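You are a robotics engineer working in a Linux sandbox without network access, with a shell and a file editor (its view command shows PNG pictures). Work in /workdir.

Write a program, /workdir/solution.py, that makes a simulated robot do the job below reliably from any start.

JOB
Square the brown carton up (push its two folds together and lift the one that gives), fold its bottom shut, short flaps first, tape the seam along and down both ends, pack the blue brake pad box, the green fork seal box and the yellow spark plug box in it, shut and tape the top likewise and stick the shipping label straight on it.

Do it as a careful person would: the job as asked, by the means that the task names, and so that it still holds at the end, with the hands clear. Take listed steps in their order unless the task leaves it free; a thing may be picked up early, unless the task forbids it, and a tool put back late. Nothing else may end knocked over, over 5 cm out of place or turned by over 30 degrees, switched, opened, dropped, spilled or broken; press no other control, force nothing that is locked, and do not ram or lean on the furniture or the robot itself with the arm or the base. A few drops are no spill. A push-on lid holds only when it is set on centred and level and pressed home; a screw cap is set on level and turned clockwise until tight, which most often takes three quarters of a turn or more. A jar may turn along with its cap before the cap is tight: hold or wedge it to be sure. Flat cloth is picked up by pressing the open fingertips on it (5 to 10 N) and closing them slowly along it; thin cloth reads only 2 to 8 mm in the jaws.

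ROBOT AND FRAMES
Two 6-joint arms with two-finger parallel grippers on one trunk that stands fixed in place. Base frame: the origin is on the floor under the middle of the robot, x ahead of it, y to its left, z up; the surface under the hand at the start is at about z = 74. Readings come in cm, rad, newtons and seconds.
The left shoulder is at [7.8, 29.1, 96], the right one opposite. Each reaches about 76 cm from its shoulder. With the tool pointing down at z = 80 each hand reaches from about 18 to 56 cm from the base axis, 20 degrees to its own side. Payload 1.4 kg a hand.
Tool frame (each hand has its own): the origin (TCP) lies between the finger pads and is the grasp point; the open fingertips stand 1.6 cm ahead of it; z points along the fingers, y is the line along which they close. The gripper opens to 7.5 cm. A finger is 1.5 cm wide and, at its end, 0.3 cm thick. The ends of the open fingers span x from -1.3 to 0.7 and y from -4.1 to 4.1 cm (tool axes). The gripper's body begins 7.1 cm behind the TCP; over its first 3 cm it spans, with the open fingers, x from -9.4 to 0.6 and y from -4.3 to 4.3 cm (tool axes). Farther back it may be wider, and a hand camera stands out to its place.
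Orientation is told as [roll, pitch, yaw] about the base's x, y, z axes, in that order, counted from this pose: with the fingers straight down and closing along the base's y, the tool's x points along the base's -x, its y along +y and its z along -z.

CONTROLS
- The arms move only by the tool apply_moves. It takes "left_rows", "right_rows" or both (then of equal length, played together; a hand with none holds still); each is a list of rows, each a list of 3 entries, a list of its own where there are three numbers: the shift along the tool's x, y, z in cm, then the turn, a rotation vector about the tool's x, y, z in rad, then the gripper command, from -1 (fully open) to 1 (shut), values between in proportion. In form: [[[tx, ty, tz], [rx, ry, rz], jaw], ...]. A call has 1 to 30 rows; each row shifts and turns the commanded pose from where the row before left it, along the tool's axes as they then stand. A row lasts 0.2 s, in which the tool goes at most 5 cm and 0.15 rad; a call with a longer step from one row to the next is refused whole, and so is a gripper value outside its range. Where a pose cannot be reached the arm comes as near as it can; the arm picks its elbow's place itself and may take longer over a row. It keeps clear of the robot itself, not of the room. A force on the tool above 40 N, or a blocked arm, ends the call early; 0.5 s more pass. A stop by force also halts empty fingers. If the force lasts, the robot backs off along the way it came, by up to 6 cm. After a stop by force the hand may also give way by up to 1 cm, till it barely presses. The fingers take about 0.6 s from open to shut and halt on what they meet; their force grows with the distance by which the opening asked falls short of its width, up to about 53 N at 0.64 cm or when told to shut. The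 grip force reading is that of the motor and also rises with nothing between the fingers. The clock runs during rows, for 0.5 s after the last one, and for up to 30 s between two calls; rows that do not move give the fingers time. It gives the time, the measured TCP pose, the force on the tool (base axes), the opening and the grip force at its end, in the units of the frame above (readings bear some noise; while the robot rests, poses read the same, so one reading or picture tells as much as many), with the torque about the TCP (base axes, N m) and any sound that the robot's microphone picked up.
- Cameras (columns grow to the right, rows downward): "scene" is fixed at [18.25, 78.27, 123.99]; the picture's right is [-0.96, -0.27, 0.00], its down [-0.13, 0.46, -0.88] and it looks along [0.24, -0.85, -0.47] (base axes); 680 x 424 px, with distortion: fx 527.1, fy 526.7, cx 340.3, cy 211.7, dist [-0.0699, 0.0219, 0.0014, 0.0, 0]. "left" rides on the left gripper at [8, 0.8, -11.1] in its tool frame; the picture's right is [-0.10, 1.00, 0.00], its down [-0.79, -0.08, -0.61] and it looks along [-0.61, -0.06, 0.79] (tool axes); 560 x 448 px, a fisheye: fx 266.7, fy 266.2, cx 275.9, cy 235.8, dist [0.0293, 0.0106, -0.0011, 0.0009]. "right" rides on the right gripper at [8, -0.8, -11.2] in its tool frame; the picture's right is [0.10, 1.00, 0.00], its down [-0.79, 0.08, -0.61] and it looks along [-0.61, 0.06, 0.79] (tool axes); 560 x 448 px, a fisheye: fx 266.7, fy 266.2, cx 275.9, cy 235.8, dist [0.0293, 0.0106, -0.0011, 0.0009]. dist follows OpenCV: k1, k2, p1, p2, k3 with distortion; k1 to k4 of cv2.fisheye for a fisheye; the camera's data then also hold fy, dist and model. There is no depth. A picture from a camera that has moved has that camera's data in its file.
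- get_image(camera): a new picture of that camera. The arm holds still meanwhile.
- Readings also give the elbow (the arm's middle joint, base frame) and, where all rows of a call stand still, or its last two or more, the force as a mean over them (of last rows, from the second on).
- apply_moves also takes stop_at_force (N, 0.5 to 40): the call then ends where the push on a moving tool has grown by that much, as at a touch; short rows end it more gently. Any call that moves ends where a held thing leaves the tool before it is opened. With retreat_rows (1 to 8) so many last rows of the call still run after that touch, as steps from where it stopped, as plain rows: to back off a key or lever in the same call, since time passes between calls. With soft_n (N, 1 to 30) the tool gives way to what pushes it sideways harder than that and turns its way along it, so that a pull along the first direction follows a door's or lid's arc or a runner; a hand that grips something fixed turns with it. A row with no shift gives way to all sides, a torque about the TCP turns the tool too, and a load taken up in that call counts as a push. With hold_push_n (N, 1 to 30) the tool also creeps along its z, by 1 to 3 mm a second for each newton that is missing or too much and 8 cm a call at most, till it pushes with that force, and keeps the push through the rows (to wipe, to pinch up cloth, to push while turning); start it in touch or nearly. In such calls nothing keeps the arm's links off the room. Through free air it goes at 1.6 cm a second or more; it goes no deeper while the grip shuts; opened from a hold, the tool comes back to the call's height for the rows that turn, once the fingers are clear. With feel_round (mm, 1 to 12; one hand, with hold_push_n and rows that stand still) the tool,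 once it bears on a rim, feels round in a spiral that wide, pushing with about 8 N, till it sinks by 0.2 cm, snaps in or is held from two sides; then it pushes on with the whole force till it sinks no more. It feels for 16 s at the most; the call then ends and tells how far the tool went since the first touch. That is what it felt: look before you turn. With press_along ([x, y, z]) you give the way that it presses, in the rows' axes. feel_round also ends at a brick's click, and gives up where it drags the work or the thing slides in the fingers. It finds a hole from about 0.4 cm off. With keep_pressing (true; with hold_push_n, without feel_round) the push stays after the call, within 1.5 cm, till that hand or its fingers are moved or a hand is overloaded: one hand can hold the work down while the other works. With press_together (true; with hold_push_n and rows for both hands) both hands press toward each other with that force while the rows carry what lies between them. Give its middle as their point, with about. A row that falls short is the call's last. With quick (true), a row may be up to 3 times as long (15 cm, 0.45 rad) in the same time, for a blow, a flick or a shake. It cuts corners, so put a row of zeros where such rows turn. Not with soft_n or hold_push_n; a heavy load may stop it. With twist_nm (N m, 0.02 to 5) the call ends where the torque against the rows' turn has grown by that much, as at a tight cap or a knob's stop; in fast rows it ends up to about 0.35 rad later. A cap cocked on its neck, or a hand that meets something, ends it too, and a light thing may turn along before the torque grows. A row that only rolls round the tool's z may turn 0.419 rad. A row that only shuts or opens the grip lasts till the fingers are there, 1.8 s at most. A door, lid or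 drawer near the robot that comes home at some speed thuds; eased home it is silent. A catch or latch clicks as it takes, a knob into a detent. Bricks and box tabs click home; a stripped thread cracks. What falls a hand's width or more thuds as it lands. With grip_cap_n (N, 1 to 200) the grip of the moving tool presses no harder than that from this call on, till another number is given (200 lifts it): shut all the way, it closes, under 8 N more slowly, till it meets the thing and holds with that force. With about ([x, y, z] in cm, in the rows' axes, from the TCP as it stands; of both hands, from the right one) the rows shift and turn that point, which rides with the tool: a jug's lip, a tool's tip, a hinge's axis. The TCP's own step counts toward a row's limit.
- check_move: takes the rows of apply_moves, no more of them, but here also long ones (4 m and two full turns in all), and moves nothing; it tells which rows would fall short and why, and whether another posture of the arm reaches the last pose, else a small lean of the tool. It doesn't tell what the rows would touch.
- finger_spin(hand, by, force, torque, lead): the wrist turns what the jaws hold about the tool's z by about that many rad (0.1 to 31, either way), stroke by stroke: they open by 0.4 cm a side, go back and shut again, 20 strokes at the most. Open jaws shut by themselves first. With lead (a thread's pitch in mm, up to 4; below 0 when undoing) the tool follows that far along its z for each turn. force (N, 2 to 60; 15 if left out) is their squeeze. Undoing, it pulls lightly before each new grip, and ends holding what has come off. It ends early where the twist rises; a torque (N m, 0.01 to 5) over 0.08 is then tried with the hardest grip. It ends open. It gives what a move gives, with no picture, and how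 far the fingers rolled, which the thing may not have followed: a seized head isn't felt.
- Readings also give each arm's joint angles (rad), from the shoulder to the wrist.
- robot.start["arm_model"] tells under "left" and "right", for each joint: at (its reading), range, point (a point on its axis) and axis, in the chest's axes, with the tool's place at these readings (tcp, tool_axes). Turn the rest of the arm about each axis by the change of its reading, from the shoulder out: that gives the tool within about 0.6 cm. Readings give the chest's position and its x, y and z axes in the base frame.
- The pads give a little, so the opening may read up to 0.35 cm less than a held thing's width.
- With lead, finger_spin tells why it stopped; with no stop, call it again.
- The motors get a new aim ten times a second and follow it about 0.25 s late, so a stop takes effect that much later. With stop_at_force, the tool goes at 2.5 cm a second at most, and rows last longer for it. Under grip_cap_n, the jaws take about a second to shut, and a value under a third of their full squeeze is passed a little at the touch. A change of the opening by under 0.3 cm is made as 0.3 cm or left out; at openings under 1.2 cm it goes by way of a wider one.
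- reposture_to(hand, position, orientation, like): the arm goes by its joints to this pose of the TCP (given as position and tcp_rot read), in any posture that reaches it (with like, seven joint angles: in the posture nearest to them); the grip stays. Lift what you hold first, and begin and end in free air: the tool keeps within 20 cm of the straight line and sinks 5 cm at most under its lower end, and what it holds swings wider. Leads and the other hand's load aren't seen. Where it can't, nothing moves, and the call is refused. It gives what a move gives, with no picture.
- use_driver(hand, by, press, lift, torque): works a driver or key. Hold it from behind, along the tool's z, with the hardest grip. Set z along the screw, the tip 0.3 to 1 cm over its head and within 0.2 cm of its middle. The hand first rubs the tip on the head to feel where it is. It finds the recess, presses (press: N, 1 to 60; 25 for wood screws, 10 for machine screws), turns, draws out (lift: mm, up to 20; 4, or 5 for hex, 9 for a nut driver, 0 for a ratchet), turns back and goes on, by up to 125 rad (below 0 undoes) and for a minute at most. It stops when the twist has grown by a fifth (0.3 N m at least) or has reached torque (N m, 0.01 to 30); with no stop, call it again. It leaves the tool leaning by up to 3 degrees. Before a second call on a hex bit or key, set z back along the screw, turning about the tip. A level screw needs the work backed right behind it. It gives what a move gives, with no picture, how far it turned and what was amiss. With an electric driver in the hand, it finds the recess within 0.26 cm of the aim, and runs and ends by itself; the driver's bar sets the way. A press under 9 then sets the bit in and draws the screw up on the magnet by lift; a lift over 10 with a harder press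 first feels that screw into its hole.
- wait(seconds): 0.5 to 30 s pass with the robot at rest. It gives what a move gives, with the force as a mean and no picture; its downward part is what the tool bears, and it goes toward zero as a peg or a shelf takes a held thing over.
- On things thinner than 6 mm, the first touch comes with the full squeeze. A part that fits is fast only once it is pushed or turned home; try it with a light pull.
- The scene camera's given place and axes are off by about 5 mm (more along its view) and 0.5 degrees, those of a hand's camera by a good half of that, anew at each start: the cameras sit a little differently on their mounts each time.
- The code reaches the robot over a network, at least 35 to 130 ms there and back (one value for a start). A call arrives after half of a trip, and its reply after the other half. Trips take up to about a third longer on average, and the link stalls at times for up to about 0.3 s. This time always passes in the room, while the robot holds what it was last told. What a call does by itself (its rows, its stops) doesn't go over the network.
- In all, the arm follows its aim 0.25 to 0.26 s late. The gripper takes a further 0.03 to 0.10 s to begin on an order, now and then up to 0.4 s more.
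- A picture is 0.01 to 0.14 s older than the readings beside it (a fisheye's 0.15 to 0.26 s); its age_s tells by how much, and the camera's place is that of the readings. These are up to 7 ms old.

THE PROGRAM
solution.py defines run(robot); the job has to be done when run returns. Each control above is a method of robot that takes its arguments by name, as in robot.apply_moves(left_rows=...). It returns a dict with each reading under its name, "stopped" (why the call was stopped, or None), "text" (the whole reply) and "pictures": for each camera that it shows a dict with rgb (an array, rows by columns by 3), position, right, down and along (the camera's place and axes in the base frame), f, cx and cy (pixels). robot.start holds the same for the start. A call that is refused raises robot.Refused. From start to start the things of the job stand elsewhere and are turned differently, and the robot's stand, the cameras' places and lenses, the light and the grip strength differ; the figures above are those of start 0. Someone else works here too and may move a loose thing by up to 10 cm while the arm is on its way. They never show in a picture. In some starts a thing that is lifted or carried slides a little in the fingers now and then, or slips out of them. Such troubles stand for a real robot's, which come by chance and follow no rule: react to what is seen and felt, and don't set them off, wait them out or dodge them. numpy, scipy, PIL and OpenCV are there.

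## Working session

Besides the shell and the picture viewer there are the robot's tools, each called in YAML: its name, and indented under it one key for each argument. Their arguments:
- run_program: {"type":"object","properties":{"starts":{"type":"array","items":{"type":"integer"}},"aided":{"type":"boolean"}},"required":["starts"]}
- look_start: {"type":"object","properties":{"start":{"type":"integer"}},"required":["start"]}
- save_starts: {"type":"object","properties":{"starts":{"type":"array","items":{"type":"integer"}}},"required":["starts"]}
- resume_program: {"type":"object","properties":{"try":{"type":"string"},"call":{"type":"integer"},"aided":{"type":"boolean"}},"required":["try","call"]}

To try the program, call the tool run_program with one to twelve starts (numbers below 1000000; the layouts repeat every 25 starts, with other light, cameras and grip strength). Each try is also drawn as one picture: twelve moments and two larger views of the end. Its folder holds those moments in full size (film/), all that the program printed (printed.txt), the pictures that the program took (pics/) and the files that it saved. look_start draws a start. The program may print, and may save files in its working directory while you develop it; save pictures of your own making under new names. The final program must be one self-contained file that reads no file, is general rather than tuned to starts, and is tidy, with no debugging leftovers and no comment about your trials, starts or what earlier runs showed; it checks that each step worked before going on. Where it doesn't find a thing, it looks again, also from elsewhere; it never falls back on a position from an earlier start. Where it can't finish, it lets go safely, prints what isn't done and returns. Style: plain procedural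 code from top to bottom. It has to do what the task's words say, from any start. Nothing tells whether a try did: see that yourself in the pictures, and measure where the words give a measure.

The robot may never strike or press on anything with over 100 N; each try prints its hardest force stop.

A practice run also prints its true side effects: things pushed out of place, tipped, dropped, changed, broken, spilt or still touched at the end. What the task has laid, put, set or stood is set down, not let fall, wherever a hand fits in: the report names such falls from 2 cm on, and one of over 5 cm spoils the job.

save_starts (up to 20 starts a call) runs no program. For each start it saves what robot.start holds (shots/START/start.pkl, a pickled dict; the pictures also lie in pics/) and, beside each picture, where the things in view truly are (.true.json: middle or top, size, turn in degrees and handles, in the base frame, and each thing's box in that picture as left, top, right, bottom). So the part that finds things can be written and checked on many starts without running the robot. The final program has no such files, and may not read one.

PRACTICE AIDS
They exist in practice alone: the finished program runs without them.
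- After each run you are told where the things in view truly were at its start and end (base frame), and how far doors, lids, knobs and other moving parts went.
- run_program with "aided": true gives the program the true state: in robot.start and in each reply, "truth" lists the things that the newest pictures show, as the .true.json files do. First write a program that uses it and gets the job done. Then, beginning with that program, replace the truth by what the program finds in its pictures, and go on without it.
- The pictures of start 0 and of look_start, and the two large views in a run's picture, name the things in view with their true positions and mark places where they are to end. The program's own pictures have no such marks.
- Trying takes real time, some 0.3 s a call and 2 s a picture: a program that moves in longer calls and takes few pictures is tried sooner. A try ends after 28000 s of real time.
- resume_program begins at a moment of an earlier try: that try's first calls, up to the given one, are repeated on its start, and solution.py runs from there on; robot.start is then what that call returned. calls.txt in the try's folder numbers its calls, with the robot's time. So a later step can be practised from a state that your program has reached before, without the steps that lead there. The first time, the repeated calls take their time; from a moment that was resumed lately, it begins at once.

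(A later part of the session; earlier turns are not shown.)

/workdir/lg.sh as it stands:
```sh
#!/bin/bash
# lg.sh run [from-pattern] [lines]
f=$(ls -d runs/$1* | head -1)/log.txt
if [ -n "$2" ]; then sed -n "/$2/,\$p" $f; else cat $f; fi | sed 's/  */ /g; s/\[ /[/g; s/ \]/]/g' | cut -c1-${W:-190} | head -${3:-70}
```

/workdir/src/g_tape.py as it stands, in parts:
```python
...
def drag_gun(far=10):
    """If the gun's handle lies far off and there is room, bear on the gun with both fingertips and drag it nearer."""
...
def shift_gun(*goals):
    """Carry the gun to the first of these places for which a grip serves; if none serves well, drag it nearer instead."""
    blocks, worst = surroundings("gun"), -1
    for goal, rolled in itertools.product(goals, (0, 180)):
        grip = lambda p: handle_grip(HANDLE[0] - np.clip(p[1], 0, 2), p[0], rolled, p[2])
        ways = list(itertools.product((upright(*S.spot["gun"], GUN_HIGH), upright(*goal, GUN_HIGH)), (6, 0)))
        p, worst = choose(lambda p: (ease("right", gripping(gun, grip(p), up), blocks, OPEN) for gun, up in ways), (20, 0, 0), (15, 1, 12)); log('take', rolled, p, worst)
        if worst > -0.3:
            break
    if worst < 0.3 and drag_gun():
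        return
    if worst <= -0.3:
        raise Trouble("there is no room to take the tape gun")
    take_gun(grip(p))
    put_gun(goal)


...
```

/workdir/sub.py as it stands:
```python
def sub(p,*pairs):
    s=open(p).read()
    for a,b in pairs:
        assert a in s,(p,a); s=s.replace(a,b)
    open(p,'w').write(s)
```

```bash
cd /workdir && cat src/y_run.py && sed -n 218,376p src/g_tape.py
```

```text
# ---------------------------------------------------------------- the job

def get_ready():
    """Calibrate, find the things, choose places for the carton, and set the gun down out of its way."""
    flat = S.spot["flat"] = calibrate()
    x, y = flat[:2]
    S.spot["corner"] = vec(x - 15, y - 63, 0)
    note_carton(lying(*flat, 2), (2, STRAIGHT, STRAIGHT))
    S.room["table"] = [block((x - 20, 120), (-130, 80), (60, TABLE))]
    S.room["leaflet"] = [block((x + 23, 120), (y - 35, y + 30), (TABLE, TABLE + 24))]
    S.room["unseen"] = [block((x - 20, 120), (-130, 80), (TABLE, TABLE + 8))]
    attempt(seek_tray, x - 2, y + 30)
    attempt(seek_label)
    attempt(seek_gun, x + 3, y - 39)
    del S.room["unseen"]
    room = fold_room(upright(*flat, TABLE))
    if room < FOLD_ROOM:
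        flat = S.spot["flat"] = flat - (0, FOLD_ROOM + 2 - room, 0)
    S.spot["work"], S.spot["turning"] = free_place(max(46, x - 5), -23, 125, 18), free_place(max(44, x - 7), -18, 92, 25)
    S.spot["rest"] = gun_rest(flat); log('spots', *[f'{k} {S.spot[k].round()}' for k in ('work', 'turning', 'gun', 'rest')])
    attempt(move_gun, S.spot["rest"], tries=6)


def turn_upright():
    attempt(tip_over, 0)
    stand_up()


def label_carton():
    attempt(stick_label)
    check_label()


def tidy_up():
    """Set down a box that is still held, put the gun back and draw the hands clear."""
    for hand in HANDS:
        if S.thing[hand] in BOXES:
            attempt(hand_on, hand, S.thing[hand])
    if "home" in S.spot:
        travel("left", PARK["left"])
        attempt(move_gun, S.spot["home"], tries=6)
    for hand in HANDS:
        attempt(travel, hand, PARK[hand])


JOB = [("find the things", get_ready),
       ("square the carton up", lambda: attempt(square_up, itertools.cycle((1.0, 0.7, 1.3)), tries=6)),
       ("stand it on its top", stand_up),
       ("fold its bottom shut", lambda: fold_flaps(152)),
       ("tape its bottom", lambda: attempt(tape, 5.8, tries=6)),
       ("turn it upright", turn_upright),
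       *((f"pack the {name} box", functools.partial(attempt, pack, name, tries=9)) for name in BOXES),
       ("fold its top shut", lambda: fold_flaps(148)),
       ("tape its top", lambda: attempt(tape, 4.9, tries=6)),
       ("stick the label on", label_carton)]


def run(robot):
    begin(robot)
    for k, (_, step) in enumerate(JOB):
        try:
            step()
        except (Trouble, robot.Refused) as trouble:
            print(f"Stopped, as {trouble}. Not done:", ", ".join(what for what, _ in JOB[k:]))
            let_go()
            break
    try:
        tidy_up()
    except (Trouble, robot.Refused) as trouble:
        print(f"Stopped, as {trouble}. Not done: put the tape gun back and draw the hands clear")
        p, R = between(start, top, 1 - cos(angle))
        return vec(*p[:2], start[0][2] + (top[0][2] - start[0][2]) * sin(angle)), R

    blocks, things = surroundings("gun"), surroundings("gun", "table")

    def judge(x):
        yield (x[6] - 8) / 3
        yield ease("right", laying(x, 90), blocks, 2.2)
        yield gun_room(handle_at(x[:3]), things, spare=0.3)
        for goal in (raising(x, 0), shifted(raising(x, 0), 6 * EZ), laying(x, 0, 0), laying(x, 0, 6)):
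            yield ease("right", goal, blocks, OPEN)
        for goal in (raising(x, 35), raising(x, 65), laying(x, 65), laying(x, 45), laying(x, 20)):
            yield ease("right", goal, blocks, 2.2)

    seeds = [(*middle[:2], yaw + d, 0, 0, 20, 15) for d in (180, 135, 225)]
    x, worst = max((choose(judge, seed, (7, 7, 25, 25, 12, 20, 6)) for seed in seeds), key=lambda f: f[1]); log('turn over', x, worst)
    travel("left", PARK["left"])
    if worst < -0.3:
        return shift_gun(*spare_places(-20, 20, -125, 95, 55))
    grasp_gun(first(x), 12)
    S.grip = grip(x, 0)
    for load, angles in ((2.5, np.linspace(0, 65, 30)), (4.5, np.linspace(65, 90, 20))):
        carry("right", "gun", load=(load, np.zeros(3)))
        play(dict(right=[raising(x, angle) for angle in angles])); th('raised', ['right'])
    rest(2)
    stay("right", n=6, grip_cap_n=200)
    S.up = 1
    hold_gun(S.grip)
    play(dict(right=[laying(x, angle) for angle in np.linspace(90, 40, 25)])); th('swung', ['right'])
    carry("right", "gun", load=(0.5, np.zeros(3)))
    play(dict(right=[laying(x, angle, 1) for angle in np.linspace(40, 0, 30)]), grip_cap_n=30); th('laid', ['right'])
    release_gun(handle_at(x[:3]))


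# ---------------------------------------------------------------- taping

def taping(along, high, lean):
    """The tool's pose with the roller's axis this far along the seam and this high over the carton's top.
    At the ends the roller turns to lie flat on the walls."""
    u, v = -EZ * cos(lean) - EY * sin(lean), EZ * sin(lean) - EY * cos(lean)
    skew = np.clip(88.5 - S.shape[0], -3.5, 2) * np.clip((abs(along) - 10.2) / 2, 0, 1)
    return world(gripping((along * EY + (TOP + high) * EZ, rot(EZ, skew) @ np.column_stack([u, v, np.cross(u, v)])), S.grip))


def roll(*legs):
    """Take the roller through legs (along, high, lean, force, rows). Where it presses, the left hand, if it is on the carton,
    bears down hard meanwhile. Gives the number of times that the tape was heard to pay out."""
    path, forces = [S.aim["right"]], [S.push["right"][0]]
    for along, high, lean, force, n in legs:
        path += line(path[-1], taping(along, high, lean), n)
        forces += list(np.linspace(forces[-1], way(*force), n + 1)[1:])
    S.heard, light = [], S.push["left"][0]
    if np.any(light) and norm(forces, axis=1).max() > 3:
        hard = light * np.interp(range(len(path) + 7), (-1, 3, len(path) + 2, len(path) + 6), (1, BEAR, BEAR, 1))[:, None]
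        play(dict(left=[S.aim["left"]], right=path[:1] * 3 + path + path[-1:] * 4),
             dict(left=hard, right=np.array(forces[:1] * 3 + forces + forces[-1:] * 4)), lenient=1)
    else:
        play(dict(right=path[1:]), dict(right=np.array(forces[1:])), lenient=1)
    G = world((np.zeros(3), np.eye(3)))[1]
    log('roll', legs[-1][:3], G.T @ miss("right"), np.round(G.T @ S.last['right_contact_force']), G.T @ miss("left"), truth().get('brown carton', {}).get('centre'), trail('left'))
    if "snap" in S.heard:
        raise Trouble("the tape parted too soon")
    return S.heard.count("rip")


def tape_end(side, lean, start, stop):
    """Roll the tape onto an end wall between two depths, and note by the roller where the wall then stands."""
    for force in (5.5, 7):
        roll((side * (END + 0.8), -start, lean, NONE, 4))
        settle("right")
        push, along = vec(0, -side * force, 0), side * END
        taken = roll((along, -start, lean, NONE, 2), (along, -start, lean, push, 3), (along, -stop, lean, push, 10), (along, -stop, lean, 2.2 * unit(push), 3))
        note_carton(shifted(S.place, way(0, miss("right") @ way(0, 1, 0), 0)), S.shape)
        roll((along + side * 0.8, -stop, lean, NONE, 4))
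        if taken:
            return
    raise Trouble("the tape does not take on an end of the carton")


def press_shut():
    """Press both long flaps down with the left hand astride the seam."""
    pose_at = lambda x, high: world(at(vec(0, 5, TOP + high), tool(-90, x[0]), TIP))
    blocks = surroundings("carton") + carton_with({FAR: 90, NEAR: 90})
    x = decide("press the flaps shut", lambda x: (ease("left", pose_at(x, high), blocks, OPEN, touching=True) for high in (0, 7)), (25,), (8,))
    approach("left", pose_at(x, 7), OPEN)
    confirm()
    move(v=1, left=pose_at(x, 3.8))
    force = bearable("left", pose_at(x, 0), -9 * EZ)
    move(v=0.4, left=pose_at(x, 1.5), gap=dict(left=6), push=dict(left=0.8 * force), lenient=2); th('p2', ['left'])
    play(dict(left=line(pose_at(x, 1.5), pose_at(x, 0), 4) + [pose_at(x, 0)] * 9), dict(left=np.outer(np.interp(range(13), (0, 4, 8, 11), (1, 1.7, 1.7, 1)), force)),
         dict(left=4.2), lenient=2); th('p3', ['left']); log('force', force)


def lift_left():
    stay("left", push=dict(left=np.zeros(3)))
    move(v=1, left=shifted(S.aim["left"], 4 * EZ - S.aim["left"][1][:, 2]))
    travel("left", PARK["left"])


def steady(tail, lean):
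    """Bear on the top beyond the seam with the flanks of the left fingers, leaving the left end free for the gun."""
    pose_at = lambda x, high=0: fingertips(world((vec(x[2], x[3], TOP + high), np.eye(3)))[0], EZ, tool(x[0], x[1]), 2.5)
    guns = [figure("right", taping(*a, lean)) for a in ((END + 1, -tail), (END + 1, ROLLER + 0.6), (END, -1), (9, ROLLER))]
    blocks = surroundings()

    def judge(x):
        yield (6.4 - x[2]) / 0.8
        yield (9.5 - x[3]) / 2
        yield (x[1] - 62) / 10
        for gun in guns:
            yield ease("left", pose_at(x), blocks, 2.5, gun, True)
            yield ease("left", leading("left", pose_at(x), -8 * BEAR * EZ), ROBOT, 2.5, [part[gun[2] != 1] for part in gun[:2]])
        yield ease("left", pose_at(x, 4), blocks, 2.5, mate("left"), True)

    x = decide("steady the carton", judge, (heading(way(0, -1, 0)) - 35, 76, 5.3, 7), (20, 8, 1, 3))
    approach("left", pose_at(x, 4), 2.5)
    confirm(2.5)
    move(v=0.5, left=pose_at(x), push=dict(left=bearable("left", pose_at(x), -9 * EZ)), lenient=2); th('steady')


def tape(tail, lean=45):
    """Run the gun's roller up the right end, along the seam and down the left end, and pull away to part the tape."""
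    if S.thing["right"]:
        put_gun(S.spot["rest"])
    to_work((FAR, NEAR))
    locate_gun()
    if min(ease("right", gripping(upright(*S.spot["gun"], GUN_HIGH), WORK_GRIP, up), surroundings("gun"), OPEN) for up in (0, 6)) < -0.3:
        move_gun(S.spot["rest"])
    take_gun(WORK_GRIP)
    travel("right", taping(-END - 4, -tail, 0))
    press_shut()
    check_grip()
    tape_end(-1, 0, tail, 1.2); th('end', ['left'])
    if miss("left")[2] > 1.3:
        raise Trouble("the long flaps do not shut")
    roll((-END - 0.8, ROLLER + 0.8, 0, NONE, 5), (-10, ROLLER + 0.8, 0, NONE, 6))
    settle("right")
    down = (0, 0, -6)
    if roll((-10, ROLLER, 0, down, 4), (-2.5, ROLLER, 0, down, 13)) < 2:
        raise Trouble("the tape does not take on the seam")
    note_flaps({FAR: 90, NEAR: 90})
    lift_left()
    roll((4, ROLLER, 25, down, 13)); th('top')
    steady(tail, lean)
    check_grip()
    if not roll((10.2, ROLLER, lean, down, 13), (10.2, ROLLER + 0.7, lean, NONE, 3)):
        raise Trouble("the tape does not take on the seam")
    roll((END + 0.8, ROLLER + 0.7, lean, NONE, 6))
    tape_end(1, lean, 1.2, tail + 0.3); th('end')
    lift_left()
    S.heard = []
    move(v=1, right=taping(END + 10, 1 - tail, lean)); th('cut')
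    if "snap" not in S.heard:
        raise Trouble("the tape was not heard to part")
    put_gun(S.spot["rest"])
    survey((FAR, NEAR))
    if min(S.shape[2][FAR], S.shape[2][NEAR]) < 80:
        raise Trouble("the tape does not hold the flaps shut")
    note_flaps({FAR: 90, NEAR: 90})
```

```bash
cd /workdir && cat dev/r714c.py && ./lg.sh 152 "^(take|drag|gun again)" 20; grep -h "^take" runs/14[0-3]*/printed.txt | awk '{print}' | sort | uniq | shuf -n 25 --random-source=final.py
```

```text
def run(robot):

    restore(robot)
    for h in HANDS:
        S.gap[h] = min(OPEN, opening(h)); carry(h, None); resync(h); S.lost.add(h)
    regain(*HANDS)
    note_carton((vec(46.8, -22.2, TABLE + 5.2), rot(EZ, 122)), (88, (90,) * 4, (90,) * 4))
    for k in ('tray', 'boxes', 'label'): S.room.pop(k, None)
    checkpoint('far')
    log(truth().get('red tape gun'))
    locate_gun()
    log(S.spot['gun'])
    try:
        attempt(lambda: (locate_gun(), shift_gun(vec(64, -68, 32)))); locate_gun()
        for far in FAR_PUSH:
            gun = upright(*S.spot["gun"], GUN_HIGH); p = within(gun, -14.6, 9, 0); d = unit(vec(*(p - (6, -30, 0))[:2], 0))
            pose_at = lambda x, t, high=0: fingertips(p + t * d + high * EZ, -d, tool(x[0], x[1]), 0.5)
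            x, w = choose(lambda x: (ease("right", pose_at(x, t, h), surroundings("gun"), 0.5, touching=True) for t, h in ((-3, 7), (-3, 0), (far, 0))), (heading(d), 50), (15, 15)); log('push', x, w)
            approach("right", pose_at(x, -3, 7), 0.5); move(v=1, right=pose_at(x, -3)); move(v=0.5, right=pose_at(x, far)); move(v=1, right=pose_at(x, far - 3, 7))
            note_gun(S.spot["gun"] + far * d, 1); travel("right", PARK["right"]); locate_gun()
        log('REACH IS', norm((within(upright(*S.spot["gun"], 0), *HANDLE) - (6, -30, 0))[:2]), truth().get('red tape gun')); checkpoint('pushed')
        attempt(move_gun, S.spot["home"], tries=2)
    except Trouble as t:
        log('FAILED', t); let_go()
FAR_PUSH = [9]
```

```bash
cd /workdir && cat lg.sh; ls runs | tail -30; grep -n -E "take|drag|REACH" runs/152*/printed.txt | cut -c1-200 | head -20; grep -h "take" runs/14[0-3]*/printed.txt | cut -c1-80 | shuf -n 25 --random-source=final.py
```

```text
#!/bin/bash
# lg.sh run [from-pattern] [lines]
f=$(ls -d runs/$1* | head -1)/log.txt
if [ -n "$2" ]; then sed -n "/$2/,\$p" $f; else cat $f; fi | sed 's/  */ /g; s/\[ /[/g; s/ \]/]/g' | cut -c1-${W:-190} | head -${3:-70}
144_start701
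144_start702
144_start703
144_start704
144_start705
144_start706
144_start707
144_start708
144_start709
144_start710
144_start711
145_start712
145_start713
145_start714
145_start715
145_start716
145_start717
145_start718
145_start719
145_start720
145_start721
145_start722
145_start723
146_start714
147_start714
148_start714
149_start714
150_start714
151_start714
152_start714
FAILED taped there is no room to take the tape gun
```

```bash
cd /workdir && grep -E "take|drag|REACH" runs/152*/log.txt | cut -c1-160 | head -20; echo; grep -h "take " runs/14[0-3]*/log.txt | sed 's/  */ /g' | cut -c1-80 | awk '{print $NF}' | sort -n | awk '{printf "%s ", $0}'; echo; grep -h "take " runs/14[0-3]*/log.txt | sed 's/  */ /g' | cut -c1-80 | sort -k7 -n | head -12
```

```text
take 0 [ 25.75   0.01 -30.24] 1.0
REACH IS 68.47963800573405 {'name': 'red tape gun', 'centre': [58.5, -75.7, 76.9], 'size': [30.7, 12.5, 5.8], 'yaw': 22.0, 'tilt': 0, 'foot_top_z': [74.0, 79.8]
take 0 [ 50.15   1.05 -35.9 ] 0.40978436974116433
take 0 [20.  0.  0.] 1.0

-10.441461249250818 -10.424234909109447 -10.218867533398413 -10.190710170778484 -7.6867459029066545 -7.666768685168794 -7.581367465495365 -7.581367465495365 -7.567750463031113 -7.567750463031113 -6.950345969594581 -6.84091895448947 -6.84091895448947 -6.84091895448947 -6.818105953243783 -6.818105953243783 -6.818105953243783 -6.418404979397112 -5.097427033455578 -4.202760779839869 -4.202760779839869 -3.894364983598756 -1.3513702834769772 -1.3513702834769772 -1.125315734818446 gun gun gun 0.3010342471574381 0.9997777747710938 1.0 1.0 1.0 1.0 1.0 1.0 1.0 1.0 1.0 1.0 1.0 1.0 1.0 1.0 1.0 1.0 1.0 1.0 1.0 1.0 1.0 1.0 1.0 1.0 1.0 1.0 1.0 1.0 1.0 1.0 1.0 1.0 1.0 1.0 1.0 1.0 1.0 1.0 1.0 1.0 1.0 1.0 1.0 1.0 1.0 1.0 1.0 1.0 1.0 1.0 1.0 1.0 1.0 1.0 1.0 1.0 1.0 1.0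 1.0 1.0 1.0 1.0 1.0 1.0 1.0 1.0 1.0 
decide take the label [ 14. -27.75] 1.0
decide take the label [ 14.01 -24.37] 1.0
decide take the label [ 14.01 -23.84] 1.0
decide take the label [ 14.05 -23.1 ] 1.0
take 180 [-44.96 -0.02 -36. ] -10.218867533398413
take 180 [-44.96 -0.02 -36. ] -10.190710170778484
take 0 [ -6.31 -0.19 -30.41] -5.097427033455578
FAILED taped there is no room to take the tape gun
TROUBLE there is no room to take the tape gun
TROUBLE there is no room to take the tape gun
take 0 [-11.62 -0.07 19.57] 0.3010342471574381
take 0 [-16.03 -0.02 0.32] -3.894364983598756
```

```bash
cd /workdir && sed -i 's/if worst < 0.3 and drag_gun():/if worst < 0.7 and drag_gun():/' src/g_tape.py && ./mk.sh -c runs/146_start714/ck_ready.pkl dev/r714c.py && tail -3 solution.py | cut -c1-100
```

```text
resume at call 96
    except Trouble as t:
        log('FAILED', t); let_go()
FAR_PUSH = [9]
```

resume_program:
  try: "145_start714"
  call: 1083
  aided: true

```text
start 714: the program ran to its end; ended at 2221 s after 79 calls; force stops 0; side effects: none; picture: runs/153_start714/film.png
truly, at the start (base frame, cm): brown carton middle [52.3, -20.9, 74.2], turned -93.0 degrees; blue brake pad box middle [51.0, 21.0, 75.8], turned -7.0 degrees; brown carton inside top [47.9, -20.7, 81.8], turned -93.0 degrees; green fork seal box middle [48.8, 6.3, 75.7], turned -8.0 degrees; yellow spark plug box middle [50.4, 13.5, 75.7], turned -6.0 degrees; shipping label middle [65.0, 8.0, 81.5], turned -86.0 degrees; brown carton left bottom flap middle [44.0, -16.9, 74.8], turned to 0.0 degrees (shut 90.0, open 0.0); brown carton front bottom flap middle [43.4, -20.4, 74.2], turned to 0.0 degrees (shut 90.0, open 0.0); brown carton left wall middle [52.5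, -17.4, 74.8], turned to 2.0 degrees (shut 90.0, open 0.0); brown carton back bottom flap middle [42.6, -35.4, 75.1], turned to 0.0 degrees (shut 90.0, open 0.0); brown carton back wall middle [51.5, -35.9, 75.1], turned to 178.0 degrees (shut 90.0, open 0.0); brown carton left top flap middle [61.0, -17.8, 74.8], turned to 0.0 degrees (shut 90.0, open 0.0); brown carton front top flap middle [61.2, -21.4, 74.2], turned to 0.0 degrees (shut 90.0, open 0.0); brown carton back top flap middle [60.4, -36.3, 75.1], turned to 0.0 degrees (shut 90.0, open 0.0); orange spares tray middle [50.0, 13.6, 74.7], turned -97.0 degrees
truly, at the end (base frame, cm): brown carton middle [53.0, -17.6, 79.2], turned -58.0 degrees; shipping label middle [44.4, -23.1, 84.5], turned -147.0 degrees; red tape gun middle [53.6, -57.7, 76.9], turned -14.0 degrees; brown carton right wall middle [52.6, -31.5, 79.2], turned to 87.4 degrees (shut 90.0, open 0.0); brown carton right top flap middle [50.5, -28.3, 83.9], turned to 90.0 degrees (shut 90.0, open 0.0); brown carton back top flap middle [43.6, -24.3, 84.3], turned to 90.3 degrees (shut 90.0, open 0.0); brown carton back wall middle [40.4, -26.3, 79.2], turned to 92.6 degrees (shut 90.0, open 0.0); brown carton right bottom flap middle [50.5, -28.3, 74.5], turned to 89.7 degrees (shut 90.0, open 0.0); brown carton front top flap middle [49.8, -19.7, 84.3], turned to 90.2 degrees (shut 90.0, open 0.0); orange spares tray middle [50.0, 13.6, 74.7], turned -97.0 degrees; brown carton left top flap middle [42.9, -15.7, 83.9], turned to 90.0 degrees (shut 90.0, open 0.0); brown carton front bottom flap middle [49.8, -19.7, 74.2], turned to 90.0 degrees (shut 90.0, open 0.0)
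truly, parts that move: brown carton left bottom flap turns from 90 (shut) to 0 (open) degrees: 0 at the start, 0 to 0 on the way, 0 at the end; brown carton front bottom flap turns from 90 (shut) to 0 (open) degrees: 0 at the start, 0 to 90 on the way, 90 at the end; brown carton left wall turns from 90 (shut) to 0 (open) degrees: 2 at the start, 2 to 87.4 on the way, 87.4 at the end; brown carton back bottom flap turns from 90 (shut) to 0 (open) degrees: 0 at the start, 0 to 90 on the way, 90 at the end; brown carton back wall turns from 90 (shut) to 0 (open) degrees: 178 at the start, 92.6 to 178 on the way, 92.6 at the end; brown carton left top flap turns from 90 (shut) to 0 (open) degrees: 0 at the start, 0 to 90 on the way, 90 at the end; brown carton front top flap turns from 90 (shut) to 0 (open) degrees: 0 at the start, 0 to 90.2 on the way, 90.2 at the end; brown carton back top flap turns from 90 (shut) to 0 (open) degrees: 0 at the start, 0 to 90.3 on the way, 90.3 at the end
```

```bash
cd /workdir && W=170 ./lg.sh 153 "^REACH" 40
```

```text
REACH IS 67.04510850272632 {'name': 'red tape gun', 'centre': [58.3, -75.4, 76.9], 'size': [30.7, 12.5, 5.8], 'yaw': 11.0, 'tilt': 0, 'foot_top_z': [74.0, 79.8], 'handles
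checkpoint pushed call 130
== move_gun
gun 1 [72.88 -77.18 10.83] 0.65 0.8 0.96
take 0 [45.95 0.06 -35.42] 0.9975182679789851
gun again [0.06 0.03 0.46] 0.65
 !! 142 ['0.0/0', '10.0/14'] stopped in row 4 (right hand): the arm was blocked; the commanded pose is now the measured one
regain left True 0.0/0
regain right True 0.1/0
TROUBLE a move was stopped in row 4 (right hand): the arm was blocked; the commanded pose is now the measured one
== move_gun
put #151 [53.0, -17.6, 79.2] -58.0 90 fb=90 bt=90 ft=90 lt=90 rt=90 rw=87 R[49.8 -59.6 78.6] e[1. -0.6 1.5] F[-2 1 4] g2.2 d2.8/4
gun 1 [61.75 -74.27 -40.83] 0.69 0.79 0.96
take 0 [20. 0. 0.] 1.0
gun again [0.14 0.09 0.25] 0.7580645161290323
gun #165 [53.0, -17.6, 79.2] -58.0 90 fb=90 bt=90 ft=90 lt=90 rt=90 rw=87 R[49.6 -59.6 78.2] e[-0.1 -0. -0.2] F[-1 0 -5] g2.2 d5.2/8
put #170 [53.0, -17.6, 79.2] -58.0 90 fb=90 bt=90 ft=90 lt=90 rt=90 rw=87 R[48.7 -58.3 75.5] e[-0.1 -0. 0.1] F[-1 0 1] g2.2 d1.4/2
gun 1 [65.93 -65.68 -13.74] 0.64 0.76 0.96
```

```bash
cd /workdir && cat src/b_arm.py
```

```text
# ---------------------------------------------------------------- the arms

LIMITS = np.array([[-2.583, 3.019], [-1.536, 2.059], [0.035, 3.054], [-1.536, 1.536], [0.035, 3.107], [-2.059, 2.059]])
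UPPER, FORE, CRANK = 26.4, math.hypot(24.5, 6.0), math.atan2(6.0, 24.5)
STIFFNESS = vec(80, 80, 80, 10, 10, 10)                     # of the motors, N m per rad
FLEX = np.radians([0.05, 0.045, 0.08, 0.32, 0.6, 0.5])      # behind the motors, rad per N m
BACKLASH = np.radians([0.16, 0.08, 0.04, 0.03, 0.08, 0.09])
SAG = np.radians([0, -0.1, -0.2, 0, 0, 0])
TIP = vec(-0.2, 0, 1.6)
OPEN = 7.5


class S:
    """What the program keeps between its steps."""
    robot = last = None
    cal = {}    # per camera: errors of the arm's base (6), its joints (6) and the camera's mount (6)
    cmd = {}    # pose last commanded, as the motors count it
    aim = {}    # true pose last wanted
    lag = {}    # side of each joint's friction band, -1 to 1
    trim = {}   # joint offsets that make up for what is left of the sag
    push = {}   # force that the hand is to exert, and where (tool axes)
    load = {}   # weight that the hand carries, and where (tool axes)
    gap = {}    # opening last asked for
    held = {}   # points of what the hand carries (tool axes)
    thing = {}  # name of what the hand carries
    room = {}   # blocks of each thing to keep clear of
    white = {}  # tint of the bench in each camera
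    eye = {}    # a picture by each hand's camera, for planning where to look from
    spot = {}   # x, y and heading of each loose thing where it was last seen or set down
    size = {}   # length, width and height of each box as it lies
    lost = set(HANDS)       # the hands whose commanded pose is not known for sure
    heard = []  # sounds since the list was last emptied
    grip = None             # where and how the carried thing is held
    up = 1                  # whether the tape gun lies the right way up (1) or overturned (-1)
    place = shape = None    # the carton's pose; its corner angle and the angles of its lower and upper flaps


def side_of(hand):
    return 1 if hand == "left" else -1


def fk(hand, q):
    """Tool pose as the motors count it, and the six joints' points and axes."""
    s = side_of(hand)
    p, R, points, axes = vec(6, 30 * s, 96), np.eye(3), [], []
    for axis, angle, link in zip((-s * EZ, EY, EY, EY, s * EX, s * EZ), np.degrees(q) - (0, 0, 90, 90, 90, 0),
                                 ((2, 0, 0), (0, 0, UPPER), (24.5, 0, 6), (0, 0, -7.4), (0, 0, 0), (-4.4, 0, -16.63))):
        points.append(p)
        axes.append(R @ axis)
        R = R @ turn(axis * angle)
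        p = p + R @ link
    return p, R @ DOWN, np.array(points), np.array(axes)


def ik(hand, p, R):
    """Joint angles for a pose as the motors count it, and their margin to the limits (below 0: out of reach)."""
    s = side_of(hand)
    w = p - R @ vec(4.4, 0, 16.63) - vec(6, 30 * s, 96)
    yaw = math.atan2(w[1], w[0])
    M = rot(EZ, -deg(yaw)) @ R @ DOWN
    pitch, side, roll = math.atan2(M[0, 2], M[2, 2]), -math.asin(np.clip(M[1, 2], -1, 1)), math.atan2(M[1, 0], M[1, 1])
    r, h = math.hypot(w[0], w[1]) - 2 + 7.4 * math.sin(pitch), w[2] + 7.4 * math.cos(pitch)
    d = math.hypot(r, h)
    bend = math.acos(np.clip((d * d - UPPER**2 - FORE**2) / (2 * UPPER * FORE), -1, 1))
    lift = math.atan2(r, h) - math.atan2(FORE * math.sin(bend), UPPER + FORE * math.cos(bend))
    q = vec(-s * yaw, lift, bend + CRANK, pitch - lift - bend - CRANK + math.pi, math.pi / 2 + s * side, s * roll)
    return q, min(np.min(q - LIMITS[:, 0]), np.min(LIMITS[:, 1] - q), (UPPER + FORE - d) / 10, (math.hypot(w[0], w[1]) - 3) / 15)


def torques(hand, q, force, point):
    """Joint torques (N m) of a force at a point of the tool."""
    p, R, points, axes = fk(hand, q)
    return (np.cross(p + R @ point - points, force) * axes).sum(1) / 100


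def weight(hand, q):
    """Joint torques (N m) of the arm's own weight."""
    p, R, points, axes = fk(hand, q)
    masses = [(1.47, points[1:3].mean(0), 2), (0.98, points[2:4].mean(0), 3), (0.47, points[3], 3),
              (0.4, points[4], 4), (0.8, p + R @ vec(-3, 0, -9), 6)]
    return sum((np.cross(c - points, -0.0981 * m * EZ) * axes).sum(1) * (np.arange(6) < n) for m, c, n in masses)


def friction(q):
    """How far each joint trails its aim; it grows with the weight that the joint bears."""
    fore, hand = math.sin(q[1] + q[2] - CRANK), math.sin(q[1] + q[2] + q[3] - math.pi)
    return np.radians([0.38, 0.3 + 0.11 * abs(6.2 * math.sin(q[1]) + 5.2 * fore - 1.1 * hand), 0.8, 0.6 + 0.5 * abs(hand), 0.75, 0.65])


def effort(hand, q, push=None):
    """Joint torques that the hand's push and its load call for."""
    force, point = S.push[hand] if push is None else push
    return torques(hand, q, force, point) + torques(hand, q, S.load[hand][0] * EZ, S.load[hand][1])


def bent(hand, q):
    """Motor angles plus the give of the parts behind the motors."""
    return q + FLEX * (weight(hand, q) - effort(hand, q)) - BACKLASH * S.lag[hand]


def calibrated(hand, q, cal):
    """True tool pose for joint angles q."""
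    p, R = fk(hand, q + np.radians(cal[6:12]))[:2]
    base, tilt = vec(6, 30 * side_of(hand), 96), turn(cal[3:6])
    return base + cal[:3] + tilt @ (p - base), tilt @ R


def solve(hand, goal):
    """Joint angles for a true tool pose, and their margin to the limits."""
    cal = S.cal[hand]
    base, tilt = vec(6, 30 * side_of(hand), 96), turn(cal[3:6])
    q, margin = ik(hand, base + tilt.T @ (goal[0] - cal[:3] - base), tilt.T @ goal[1])
    q = q - np.radians(cal[6:12])
    return q, min(margin, np.min(q - LIMITS[:, 0]), np.min(LIMITS[:, 1] - q))


def reading(hand, reply=None):
    reply = reply or S.last
    return np.array(reply[hand + "_position"], float), Rotation.from_euler("xyz", reply[hand + "_tcp_rot"]).as_matrix() @ DOWN


def joints(hand):
    return bent(hand, ik(hand, *reading(hand))[0])


def pose(hand):
    return calibrated(hand, joints(hand), S.cal[hand])


def where(hand, point=TIP):
    p, R = pose(hand)
    return p + R @ point


def opening(hand):
    return S.last[hand + "_finger_gap"]


def hand_parts(goal, gap):
    """The hand as convex sets of points: two fingers, the body, the wrist and the camera."""
    def cuts(*rows):
        return np.array([(x, y, z) for z, xs, ys in rows for x in xs for y in ys], float)
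    g, w = gap / 2, 5.9 - 0.15 * gap
    finger = cuts((1.6, (-1.0, 0.6), (g, g + 0.3)), (-1, (-2.6, 0.7), (g, g + 0.75)), (-6.6, (-8.0, 0.7), (g, g + 2.6)))
    parts = [finger, finger * (1, -1, 1), cuts((-7.1, (-9.4, 0.6), (-w, w)), (-10.1, (-9.4, 0.6), (-w, w))),
             cuts((-10, (-7.4, -1.4), (-3, 3)), (-19.5, (-7.4, -1.4), (-3, 3))),
             cuts((-9.8, (7.3, 10.5), (-2.3, 2.3)), (-13.5, (-1.4, 10.5), (-2.3, 2.3)))]
    return [goal[0] + part @ goal[1].T for part in parts]


def skeleton(hand, q):
    """The arm as a line through its shoulder, elbow, crank and two wrist joints to the wrist's motor."""
    points, axes = fk(hand, q)[2:]
    crank = points[2] + rot(axes[2], deg(CRANK) - 90) @ (points[3] - points[2]) * 6 / FORE
    return np.array([*points[1:3], crank, *points[3:5], points[4] + 7 * side_of(hand) * axes[4] + 0.2 * (points[3] - points[4])])


def arm_parts(hand):
    """The arm's links as convex sets of points."""
    points = skeleton(hand, joints(hand) + np.radians(S.cal[hand][6:12])) + S.cal[hand][:3]
    ball = 4.6 * np.vstack([np.eye(3), -np.eye(3), unit(np.array(np.meshgrid(*[(-1, 1)] * 3)).reshape(3, -1).T)])
    return [np.vstack([a + ball, b + ball]) for a, b in zip(points, points[1:])]


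# ---------------------------------------------------------------- moving

def resync(hand):
    """Take the measured pose as the commanded one."""
    S.lag[hand], S.trim[hand], S.push[hand] = np.zeros(6), np.zeros(6), (np.zeros(3), TIP)
    S.cmd[hand], S.aim[hand] = reading(hand), pose(hand)


def regain(*hands):
    """Rows count from the commanded pose; where that is in doubt, send the arm to the pose that it is taken to be."""
    for hand in sorted(S.lost.intersection(hands)):
        p, R = S.cmd[hand]
        with contextlib.suppress(S.robot.Refused):
            S.last = S.robot.reposture_to(hand=hand, position=p.tolist(), orientation=Rotation.from_matrix(R @ DOWN).as_euler("xyz").tolist(),
                                          like=list(S.last[hand + "_joint angles"]))
            S.lost.discard(hand); log_reply()
        log('regain', hand, hand not in S.lost, trail(hand))


def carry(hand, name, points=np.zeros((0, 3)), load=(0.0, TIP)):
    S.thing[hand], S.held[hand], S.load[hand] = name, points, load


def begin(robot):
    S.robot, S.last = robot, robot.start
    S.cal["scene"] = np.zeros(18)
    for hand in HANDS:
        S.cal[hand] = np.r_[0, 0, 0, 0, -1.0, np.zeros(13)]
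        S.gap[hand] = min(OPEN, opening(hand))
        carry(hand, None)
        resync(hand)


def commands(hand, path, push):
    """Commanded poses for a path of true ones: each joint is aimed past its friction, sag and load."""
    (before, room), (f0, point) = solve(hand, S.aim[hand]), S.push[hand]
    forces = push if np.ndim(push) == 2 else np.linspace(f0, f0 if push is None else push, len(path) + 1)[1:]
    solved = [solve(hand, goal) for goal in path]
    if min(margin for _, margin in solved) < min(0.005, room - 0.02):
        log("REACH", hand, *min(((q, m, g[0]) for (q, m), g in zip(solved, path)), key=lambda s: s[1]))
        raise Trouble(f"a place is out of the {hand} hand's reach")
    out = []
    for (q, _), force in zip(solved, forces):
        S.push[hand] = (force, point)
        S.lag[hand] = np.clip(S.lag[hand] + (q - before) / rad(0.25), -1, 1)
        S.trim[hand] = S.trim[hand] * np.exp(-np.abs(q - before) / rad(8))
        before = q
        c = 2 * q - bent(hand, q) + S.lag[hand] * friction(q) + SAG + S.trim[hand] + effort(hand, q) / STIFFNESS
        c = np.clip(c, LIMITS[:, 0] + 0.01, LIMITS[:, 1] - 0.01)
        c[2] = max(c[2], CRANK + 0.12)
        out.append(fk(hand, c)[:2])
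    S.aim[hand] = path[-1]
    return out


def leading(hand, goal, force):
    """The pose to aim for so that the soft arm stands at goal and its fingertips exert a force."""
    q = solve(hand, goal)[0]
    return calibrated(hand, q + torques(hand, q, force, TIP) * (1 / STIFFNESS + FLEX), S.cal[hand])


def bearable(hand, goal, force, lead=7.5):
    """The force, cut down so that the arm does not count as blocked for trailing its aim at the end of a call."""
    return force * min(1, lead / norm(leading(hand, goal, force)[0] - goal[0]))


def play(paths, push=None, gap=None, lenient=0, **options):
    """Run a path of true poses for one hand or both, going over to the given pushes and openings.
    If lenient, it goes on that many times after a stop that has left the hands on their way, pushing a little less."""
    push, gap = push or {}, gap or {}
    n = max(len(path) for path in paths.values())
    aims = {h: (path + [path[-1]] * n)[:n] for h, path in paths.items()}
    gaps = {h: np.linspace(S.gap[h], gap.get(h, S.gap[h]), n + 1)[1:] for h in paths}
    cmds = {h: commands(h, aims[h], push.get(h)) for h in paths}
    S.gap.update(gap)
    rows, owners = {h: [] for h in paths}, []
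    for i in range(n):
        k = max(steps(S.cmd[h], cmds[h][i], 4.85, 8.3) for h in paths)
        owners += [i] * k
        for h in paths:
            for q, Q in line(S.cmd[h], cmds[h][i], k):
                p, R = S.cmd[h]
                t, w = (R.T @ (q - p)).round(2), np.radians(turn_of(R.T @ Q)).round(3)
                t, w = t * (norm(t) > 0.045), w * (norm(w) > 0.0025)
                rows[h].append([t.tolist(), w.tolist(), float(1 - 2 * gaps[h][i] / OPEN)])
                S.cmd[h] = (p + R @ t, R @ turn(np.degrees(w)))
    # An arm that trails its command by much at the end of a call counts as blocked, so calls end where it trails little.
    trails, cuts = [max(6.0, *(norm(cmds[h][i][0] - aims[h][i][0]) for h in paths)) for i in owners], [0]
    while len(owners) - cuts[-1] > 30:
        cuts.append(min(range(cuts[-1] + 30, cuts[-1] + 10, -1), key=lambda k: round(trails[k - 1])))
    for k, end in itertools.pairwise(cuts + [len(owners)]):
        S.last = S.robot.apply_moves(**{h + "_rows": r[k:end] for h, r in rows.items()}, **options)
        log_reply()
        S.heard += re.findall(r"rip|snap|thud", "".join(re.findall(r"heard.*", S.last["text"])))
        short = np.array(re.findall(r"short by ([\d.]+) cm and ([\d.]+) rad", S.last["text"]), float).reshape(-1, 2)
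        S.lost.update(paths if len(short) else ())
        stop = S.last["stopped"] or "out of reach" * bool((short > (2.0 if lenient else 0.9, 0.07)).any())
        if stop:
            row = re.search(r"row (\d+)", stop)
            reached, wanted = owners[:k + int(row.group(1)) if row else end][-1], dict(S.push)
            ahead = {h: aims[h][reached:] if h in paths else [S.aim[h]] for h in HANDS}
            for h in HANDS:
                if h in paths and S.thing[h] and "left the tool" in stop:
                    S.spot[S.thing[h]], lenient = vec(*where(h)[:2], 0), 0
                    carry(h, None)
                resync(h)
                S.lost.add(h)
            regain(*HANDS)
            if not (lenient and row) or max(norm(pose(h)[0] - ahead[h][0][0]) for h in HANDS) > 3.5:
                raise Trouble("a move was " + stop)
            S.push.update({h: (0.85 * force, point) for h, (force, point) in wanted.items()})
            return play({h: ahead[h] + ahead[h][-1:] for h in HANDS}, lenient=lenient - 1, **options)


def move(v=4.0, n=1, push=None, gap=None, lenient=0, **goals):
    """Go in a straight line, at v cm a row and in at least n rows."""
    n = max(n, *(steps(S.aim[h], goal, v, min(6.5, 2 + 2 * v)) for h, goal in goals.items()))
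    play({h: line(S.aim[h], goal, n) for h, goal in goals.items()}, push, gap, lenient)


def swing(gap=None, **goals):
    """Go through free air by the joints."""
    ends = {h: (solve(h, S.aim[h])[0], solve(h, goal)[0]) for h, goal in goals.items()}
    n = max(int(np.abs(b - a).max() / 0.085) + 2 for a, b in ends.values())
    play({h: [calibrated(h, a + (b - a) * i / n, S.cal[h]) for i in range(1, n)] + [goals[h]] * 2
          for h, (a, b) in ends.items()}, gap=gap)
    regain(*goals)


def stay(*hands, n=3, push=None, gap=None, **options):
    play({h: [S.aim[h]] * n for h in hands}, push, gap, **options)


def settle(*hands, tol=0.15, rounds=3):
    """Trim away what the hands have fallen short of their aims."""
    for _ in range(rounds):
        todo = [h for h in hands if norm(pose(h)[0] - S.aim[h][0]) > tol or norm(turn_of(pose(h)[1].T @ S.aim[h][1])) > 6 * tol]
        if not todo:
            return
        for h in todo:
            short = solve(h, S.aim[h])[0] - joints(h)
            off = np.abs(short) > np.radians([0.12, 0.12, 0.15, 0.25, 0.25, 0.5])
            S.trim[h] = np.where(off & (S.lag[h] * np.sign(short) > 0.9), S.trim[h] + 0.8 * short, S.trim[h])
            S.lag[h] = np.where(off, np.sign(short), S.lag[h])
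        stay(*todo, n=2)


def rest(seconds):
    S.last = S.robot.wait(seconds=seconds)


def miss(hand):
    """How far the point that pushes is from where it should be."""
    return where(hand, S.push[hand][1]) - within(S.aim[hand], *S.push[hand][1])


def shut(hand, force, thinnest, thickest):
    """Close the fingers; is something of this thickness between them?"""
    stay(hand, n=7, gap={hand: 0}, grip_cap_n=force)
    stay(hand)
    return thinnest <= opening(hand) <= thickest
```

```bash
cd /workdir && PYTHONPATH=. python3 - <<'E'
from sub import sub
sub('src/g_tape.py', 'if worst < 0.7 and drag_gun():', 'if (worst < 0.3 or abs(p[2]) > 32) and drag_gun():')
sub('src/g_tape.py', 'if none serves well, drag it nearer instead.', 'if none serves well, or the hand has to lean far, drag it nearer instead.')
E
grep -n "def shift_gun" -A2 src/g_tape.py; ./mk.sh -c runs/146_start714/ck_ready.pkl dev/r714c.py
```

```text
143:def shift_gun(*goals):
144-    """Carry the gun to the first of these places for which a grip serves; if none serves well, drag it nearer instead."""
145-    blocks, worst = surroundings("gun"), -1
resume at call 96Traceback (most recent call last):
  File "<stdin>", line 2, in <module>
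  File "/workdir/sub.py", line 3, in sub
    for a,b in pairs:
        ^^^
ValueError: too many values to unpack (expected 2)
```

resume_program:
  try: "145_start714"
  call: 1083
  aided: true

```text
start 714: the program ran to its end; ended at 2219 s after 79 calls; force stops 0; side effects: none; picture: runs/154_start714/film.png
truly, at the start (base frame, cm): brown carton middle [52.3, -20.9, 74.2], turned -93.0 degrees; blue brake pad box middle [51.0, 21.0, 75.8], turned -7.0 degrees; brown carton inside top [47.9, -20.7, 81.8], turned -93.0 degrees; green fork seal box middle [48.8, 6.3, 75.7], turned -8.0 degrees; yellow spark plug box middle [50.4, 13.5, 75.7], turned -6.0 degrees; shipping label middle [65.0, 8.0, 81.5], turned -86.0 degrees; brown carton left bottom flap middle [44.0, -16.9, 74.8], turned to 0.0 degrees (shut 90.0, open 0.0); brown carton front bottom flap middle [43.4, -20.4, 74.2], turned to 0.0 degrees (shut 90.0, open 0.0); brown carton left wall middle [52.5, -17.4, 74.8], turned to 2.0 degrees (shut 90.0, open 0.0); brown carton back bottom flap middle [42.6, -35.4, 75.1], turned to 0.0 degrees (shut 90.0, open 0.0); brown carton back wall middle [51.5, -35.9, 75.1], turned to 178.0 degrees (shut 90.0, open 0.0); brown carton left top flap middle [61.0, -17.8, 74.8], turned to 0.0 degrees (shut 90.0, open 0.0); brown carton front top flap middle [61.2, -21.4, 74.2], turned to 0.0 degrees (shut 90.0, open 0.0); brown carton back top flap middle [60.4, -36.3, 75.1], turned to 0.0 degrees (shut 90.0, open 0.0); orange spares tray middle [50.0, 13.6, 74.7], turned -97.0 degrees
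truly, at the end (base frame, cm): brown carton middle [53.0, -17.6, 79.2], turned -58.0 degrees; shipping label middle [44.4, -23.1, 84.5], turned -147.0 degrees; red tape gun middle [53.7, -57.6, 76.9], turned -14.0 degrees; brown carton right wall middle [52.6, -31.5, 79.2], turned to 87.4 degrees (shut 90.0, open 0.0); brown carton right top flap middle [50.5, -28.3, 83.9], turned to 90.0 degrees (shut 90.0, open 0.0); brown carton back top flap middle [43.6, -24.3, 84.3], turned to 90.3 degrees (shut 90.0, open 0.0); brown carton back wall middle [40.4, -26.3, 79.2], turned to 92.6 degrees (shut 90.0, open 0.0); brown carton right bottom flap middle [50.5, -28.3, 74.5], turned to 89.7 degrees (shut 90.0, open 0.0); brown carton front top flap middle [49.8, -19.7, 84.3], turned to 90.2 degrees (shut 90.0, open 0.0); orange spares tray middle [50.0, 13.6, 74.7], turned -97.0 degrees; brown carton left top flap middle [42.9, -15.7, 83.9], turned to 90.0 degrees (shut 90.0, open 0.0); brown carton front bottom flap middle [49.8, -19.7, 74.2], turned to 90.0 degrees (shut 90.0, open 0.0)
truly, parts that move: brown carton left bottom flap turns from 90 (shut) to 0 (open) degrees: 0 at the start, 0 to 0 on the way, 0 at the end; brown carton front bottom flap turns from 90 (shut) to 0 (open) degrees: 0 at the start, 0 to 90 on the way, 90 at the end; brown carton left wall turns from 90 (shut) to 0 (open) degrees: 2 at the start, 2 to 87.4 on the way, 87.4 at the end; brown carton back bottom flap turns from 90 (shut) to 0 (open) degrees: 0 at the start, 0 to 90 on the way, 90 at the end; brown carton back wall turns from 90 (shut) to 0 (open) degrees: 178 at the start, 92.6 to 178 on the way, 92.6 at the end; brown carton left top flap turns from 90 (shut) to 0 (open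) degrees: 0 at the start, 0 to 90 on the way, 90 at the end; brown carton front top flap turns from 90 (shut) to 0 (open) degrees: 0 at the start, 0 to 90.2 on the way, 90.2 at the end; brown carton back top flap turns from 90 (shut) to 0 (open) degrees: 0 at the start, 0 to 90.3 on the way, 90.3 at the end
```

```bash
cd /workdir && sed -i 's/if worst < 0.7 and drag_gun():/if (worst < 0.3 or abs(p[2]) > 32) and drag_gun():/; s/if none serves well, drag it nearer instead\./if none serves well, or only leaning far, drag it nearer instead./' src/g_tape.py && grep -n -E "drag_gun\(\)|drag it nearer instead" src/g_tape.py && ./mk.sh -c runs/146_start714/ck_ready.pkl dev/r714c.py && grep -c "abs(p\[2\]) > 32" solution.py
```

```text
144:    """Carry the gun to the first of these places for which a grip serves; if none serves well, or only leaning far, drag it nearer instead."""
152:    if (worst < 0.3 or abs(p[2]) > 32) and drag_gun():
resume at call 96
1
```

resume_program:
  try: "145_start714"
  call: 1083
  aided: true

```text
start 714: the program ran to its end; ended at 2354 s after 123 calls; force stops 1, the hardest at 40 N; side effects: none; picture: runs/155_start714/film.png
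truly, at the start (base frame, cm): brown carton middle [52.3, -20.9, 74.2], turned -93.0 degrees; blue brake pad box middle [51.0, 21.0, 75.8], turned -7.0 degrees; brown carton inside top [47.9, -20.7, 81.8], turned -93.0 degrees; green fork seal box middle [48.8, 6.3, 75.7], turned -8.0 degrees; yellow spark plug box middle [50.4, 13.5, 75.7], turned -6.0 degrees; shipping label middle [65.0, 8.0, 81.5], turned -86.0 degrees; brown carton left bottom flap middle [44.0, -16.9, 74.8], turned to 0.0 degrees (shut 90.0, open 0.0); brown carton front bottom flap middle [43.4, -20.4, 74.2], turned to 0.0 degrees (shut 90.0, open 0.0); brown carton left wall middle [52.5, -17.4, 74.8], turned to 2.0 degrees (shut 90.0, open 0.0); brown carton back bottom flap middle [42.6, -35.4, 75.1], turned to 0.0 degrees (shut 90.0, open 0.0); brown carton back wall middle [51.5, -35.9, 75.1], turned to 178.0 degrees (shut 90.0, open 0.0); brown carton left top flap middle [61.0, -17.8, 74.8], turned to 0.0 degrees (shut 90.0, open 0.0); brown carton front top flap middle [61.2, -21.4, 74.2], turned to 0.0 degrees (shut 90.0, open 0.0); brown carton back top flap middle [60.4, -36.3, 75.1], turned to 0.0 degrees (shut 90.0, open 0.0); orange spares tray middle [50.0, 13.6, 74.7], turned -97.0 degrees
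truly, at the end (base frame, cm): brown carton middle [53.0, -17.6, 79.2], turned -58.0 degrees; shipping label middle [44.4, -23.1, 84.5], turned -147.0 degrees; red tape gun middle [59.1, -79.1, 76.9], turned 13.0 degrees; orange spares tray middle [50.0, 13.6, 74.7], turned -97.0 degrees; brown carton right wall middle [52.6, -31.5, 79.2], turned to 87.4 degrees (shut 90.0, open 0.0); brown carton right top flap middle [50.5, -28.3, 83.9], turned to 90.0 degrees (shut 90.0, open 0.0)
truly, parts that move: brown carton left bottom flap turns from 90 (shut) to 0 (open) degrees: 0 at the start, 0 to 0 on the way, 0 at the end; brown carton front bottom flap turns from 90 (shut) to 0 (open) degrees: 0 at the start, 0 to 90 on the way, 90 at the end; brown carton left wall turns from 90 (shut) to 0 (open) degrees: 2 at the start, 2 to 87.4 on the way, 87.4 at the end; brown carton back bottom flap turns from 90 (shut) to 0 (open) degrees: 0 at the start, 0 to 90 on the way, 90 at the end; brown carton back wall turns from 90 (shut) to 0 (open) degrees: 178 at the start, 92.6 to 178 on the way, 92.6 at the end; brown carton left top flap turns from 90 (shut) to 0 (open) degrees: 0 at the start, 0 to 90 on the way, 90 at the end; brown carton front top flap turns from 90 (shut) to 0 (open) degrees: 0 at the start, 0 to 90.2 on the way, 90.2 at the end; brown carton back top flap turns from 90 (shut) to 0 (open) degrees: 0 at the start, 0 to 90.3 on the way, 90.3 at the end
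```

```bash
cd /workdir && W=170 ./lg.sh 155 "^REACH" 40
```

```text
REACH IS 67.32655347647076 {'name': 'red tape gun', 'centre': [58.7, -75.3, 76.9], 'size': [30.7, 12.5, 5.8], 'yaw': 12.0, 'tilt': 0, 'foot_top_z': [74.0, 79.8], 'handles
checkpoint pushed call 135
== move_gun
gun 1 [73.23 -77.07 11.27] 0.63 0.76 0.96
take 0 [46.06 0.37 -35.93] 0.9994957039205608
drag [-46.64 53.93 133.69] 1.0
pressed#140 [53.0, -17.6, 79.2] -58.0 90 rt=90 rw=87 R[59.3 -71.9 79.7] e[-0.4 0.3 -0.4] F[0 2 5] g2.0 d3.6/3
dragged#141 [53.0, -17.6, 79.2] -58.0 90 bb=90 fb=90 bt=90 ft=90 rt=90 rw=87 R[52. -64.4 79.] e[-0.8 0.5 -1.2] F[0 -1 -1] g2.0 d2.7/4
gun 1 [72.89 -78.01 13.78] 0.67 0.91 0.96
take 0 [48.49 0.63 -35.92] 0.6493905774308738
drag [-47.02 55.38 133.53] 1.0
pressed#150 [53.0, -17.6, 79.2] -58.0 90 rt=90 rw=87 R[59. -73.5 79.8] e[-0.3 0. -0.4] F[0 0 3] g2.0 d3.9/4
dragged#151 [53.0, -17.6, 79.2] -58.0 90 bt=90 rt=90 rw=87 R[51.6 -65.8 79.] e[-0.8 0.5 -1.1] F[-1 0 -2] g2.0 d2.7/4
gun 1 [73.08 -78.16 14.38] 0.66 0.91 0.96
take 0 [48.96 1.13 -35.98] 0.5798838400113888
drag [-46.98 56.13 134.48] 1.0
pressed#158 [53.0, -17.6, 79.2] -58.0 90 rw=87 R[59.3 -73.7 79.8] e[-0.1 0.2 -0.4] F[-4 2 3] g2.0 d3.8/4
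dragged#159 [53.0, -17.6, 79.2] -58.0 90 bt=90 rt=90 rw=87 R[51.6 -66.1 79.] e[-0.8 0.6 -1.1] F[-1 -1 -1] g2.0 d2.8/4
gun 1 [73.13 -78.72 13.73] 0.64 0.88 0.96
take 0 [49.77 0.74 -35.96] 0.4637228475048687
drag [-43.63 56.68 134.18] 1.0
pressed#169 [53.0, -17.6, 79.2] -58.0 90 rw=87 R[59.3 -74. 79.8] e[-0.1 0.2 -0.4] F[0 -1 3] g2.0 d4.0/4
 !! 170 ['0.0/0', '7.6/14'] stopped in row 11 (right hand): the force on the tool passed its limit at 40 N (the readings are from after the stop); the commanded pose is n
regain left True 0.0/0
regain right True 0.1/0
TROUBLE a move was stopped in row 11 (right hand): the force on the tool passed its limit at 40 N (the readings are from after the stop); the commanded pose is now the me
== move_gun
gun 1 [73.39 -79.11 13.03] 0.6 0.79 0.96
take 0 [50.13 0.74 -36.01] 0.41087979219281706
drag [-47.21 58.16 133.9] 1.0
pressed#180 [53.0, -17.6, 79.2] -58.0 90 rw=87 R[59.6 -74.4 79.8] e[-0.2 0.1 -0.4] F[-1 0 3] g2.0 d3.9/4
dragged#181 [53.0, -17.6, 79.2] -58.0 90 bb=90 bt=90 rt=90 rw=87 R[52. -66.7 79.] e[-0.8 0.6 -1.2] F[0 -1 -1] g2.0 d2.8/4
gun 1 [73.28 -79.18 13.99] 0.66 0.93 0.96
take 0 [50.73 0.97 -35.87] 0.3262193534808575
drag [-46.98 58.23 135.28] 1.0
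pressed#190 [53.0, -17.6, 79.2] -58.0 90 rw=87 R[59.4 -74.7 79.8] e[-0.1 0.1 -0.4] F[1 0 4] g2.0 d4.1/4
dragged#191 [53.0, -17.6, 79.2] -58.0 90 bt=90 rt=90 rw=87 R[51.6 -67.2 78.9] e[-0.9 0.6 -1.3] F[-1 -1 -1] g2.0 d2.9/4
gun 1 [73.34 -79.63 13.53] 0.66 0.92 0.93
take 0 [51.09 1. -35.96] 0.2735708867681315
drag [-46.63 58.96 134.16] 1.0
```

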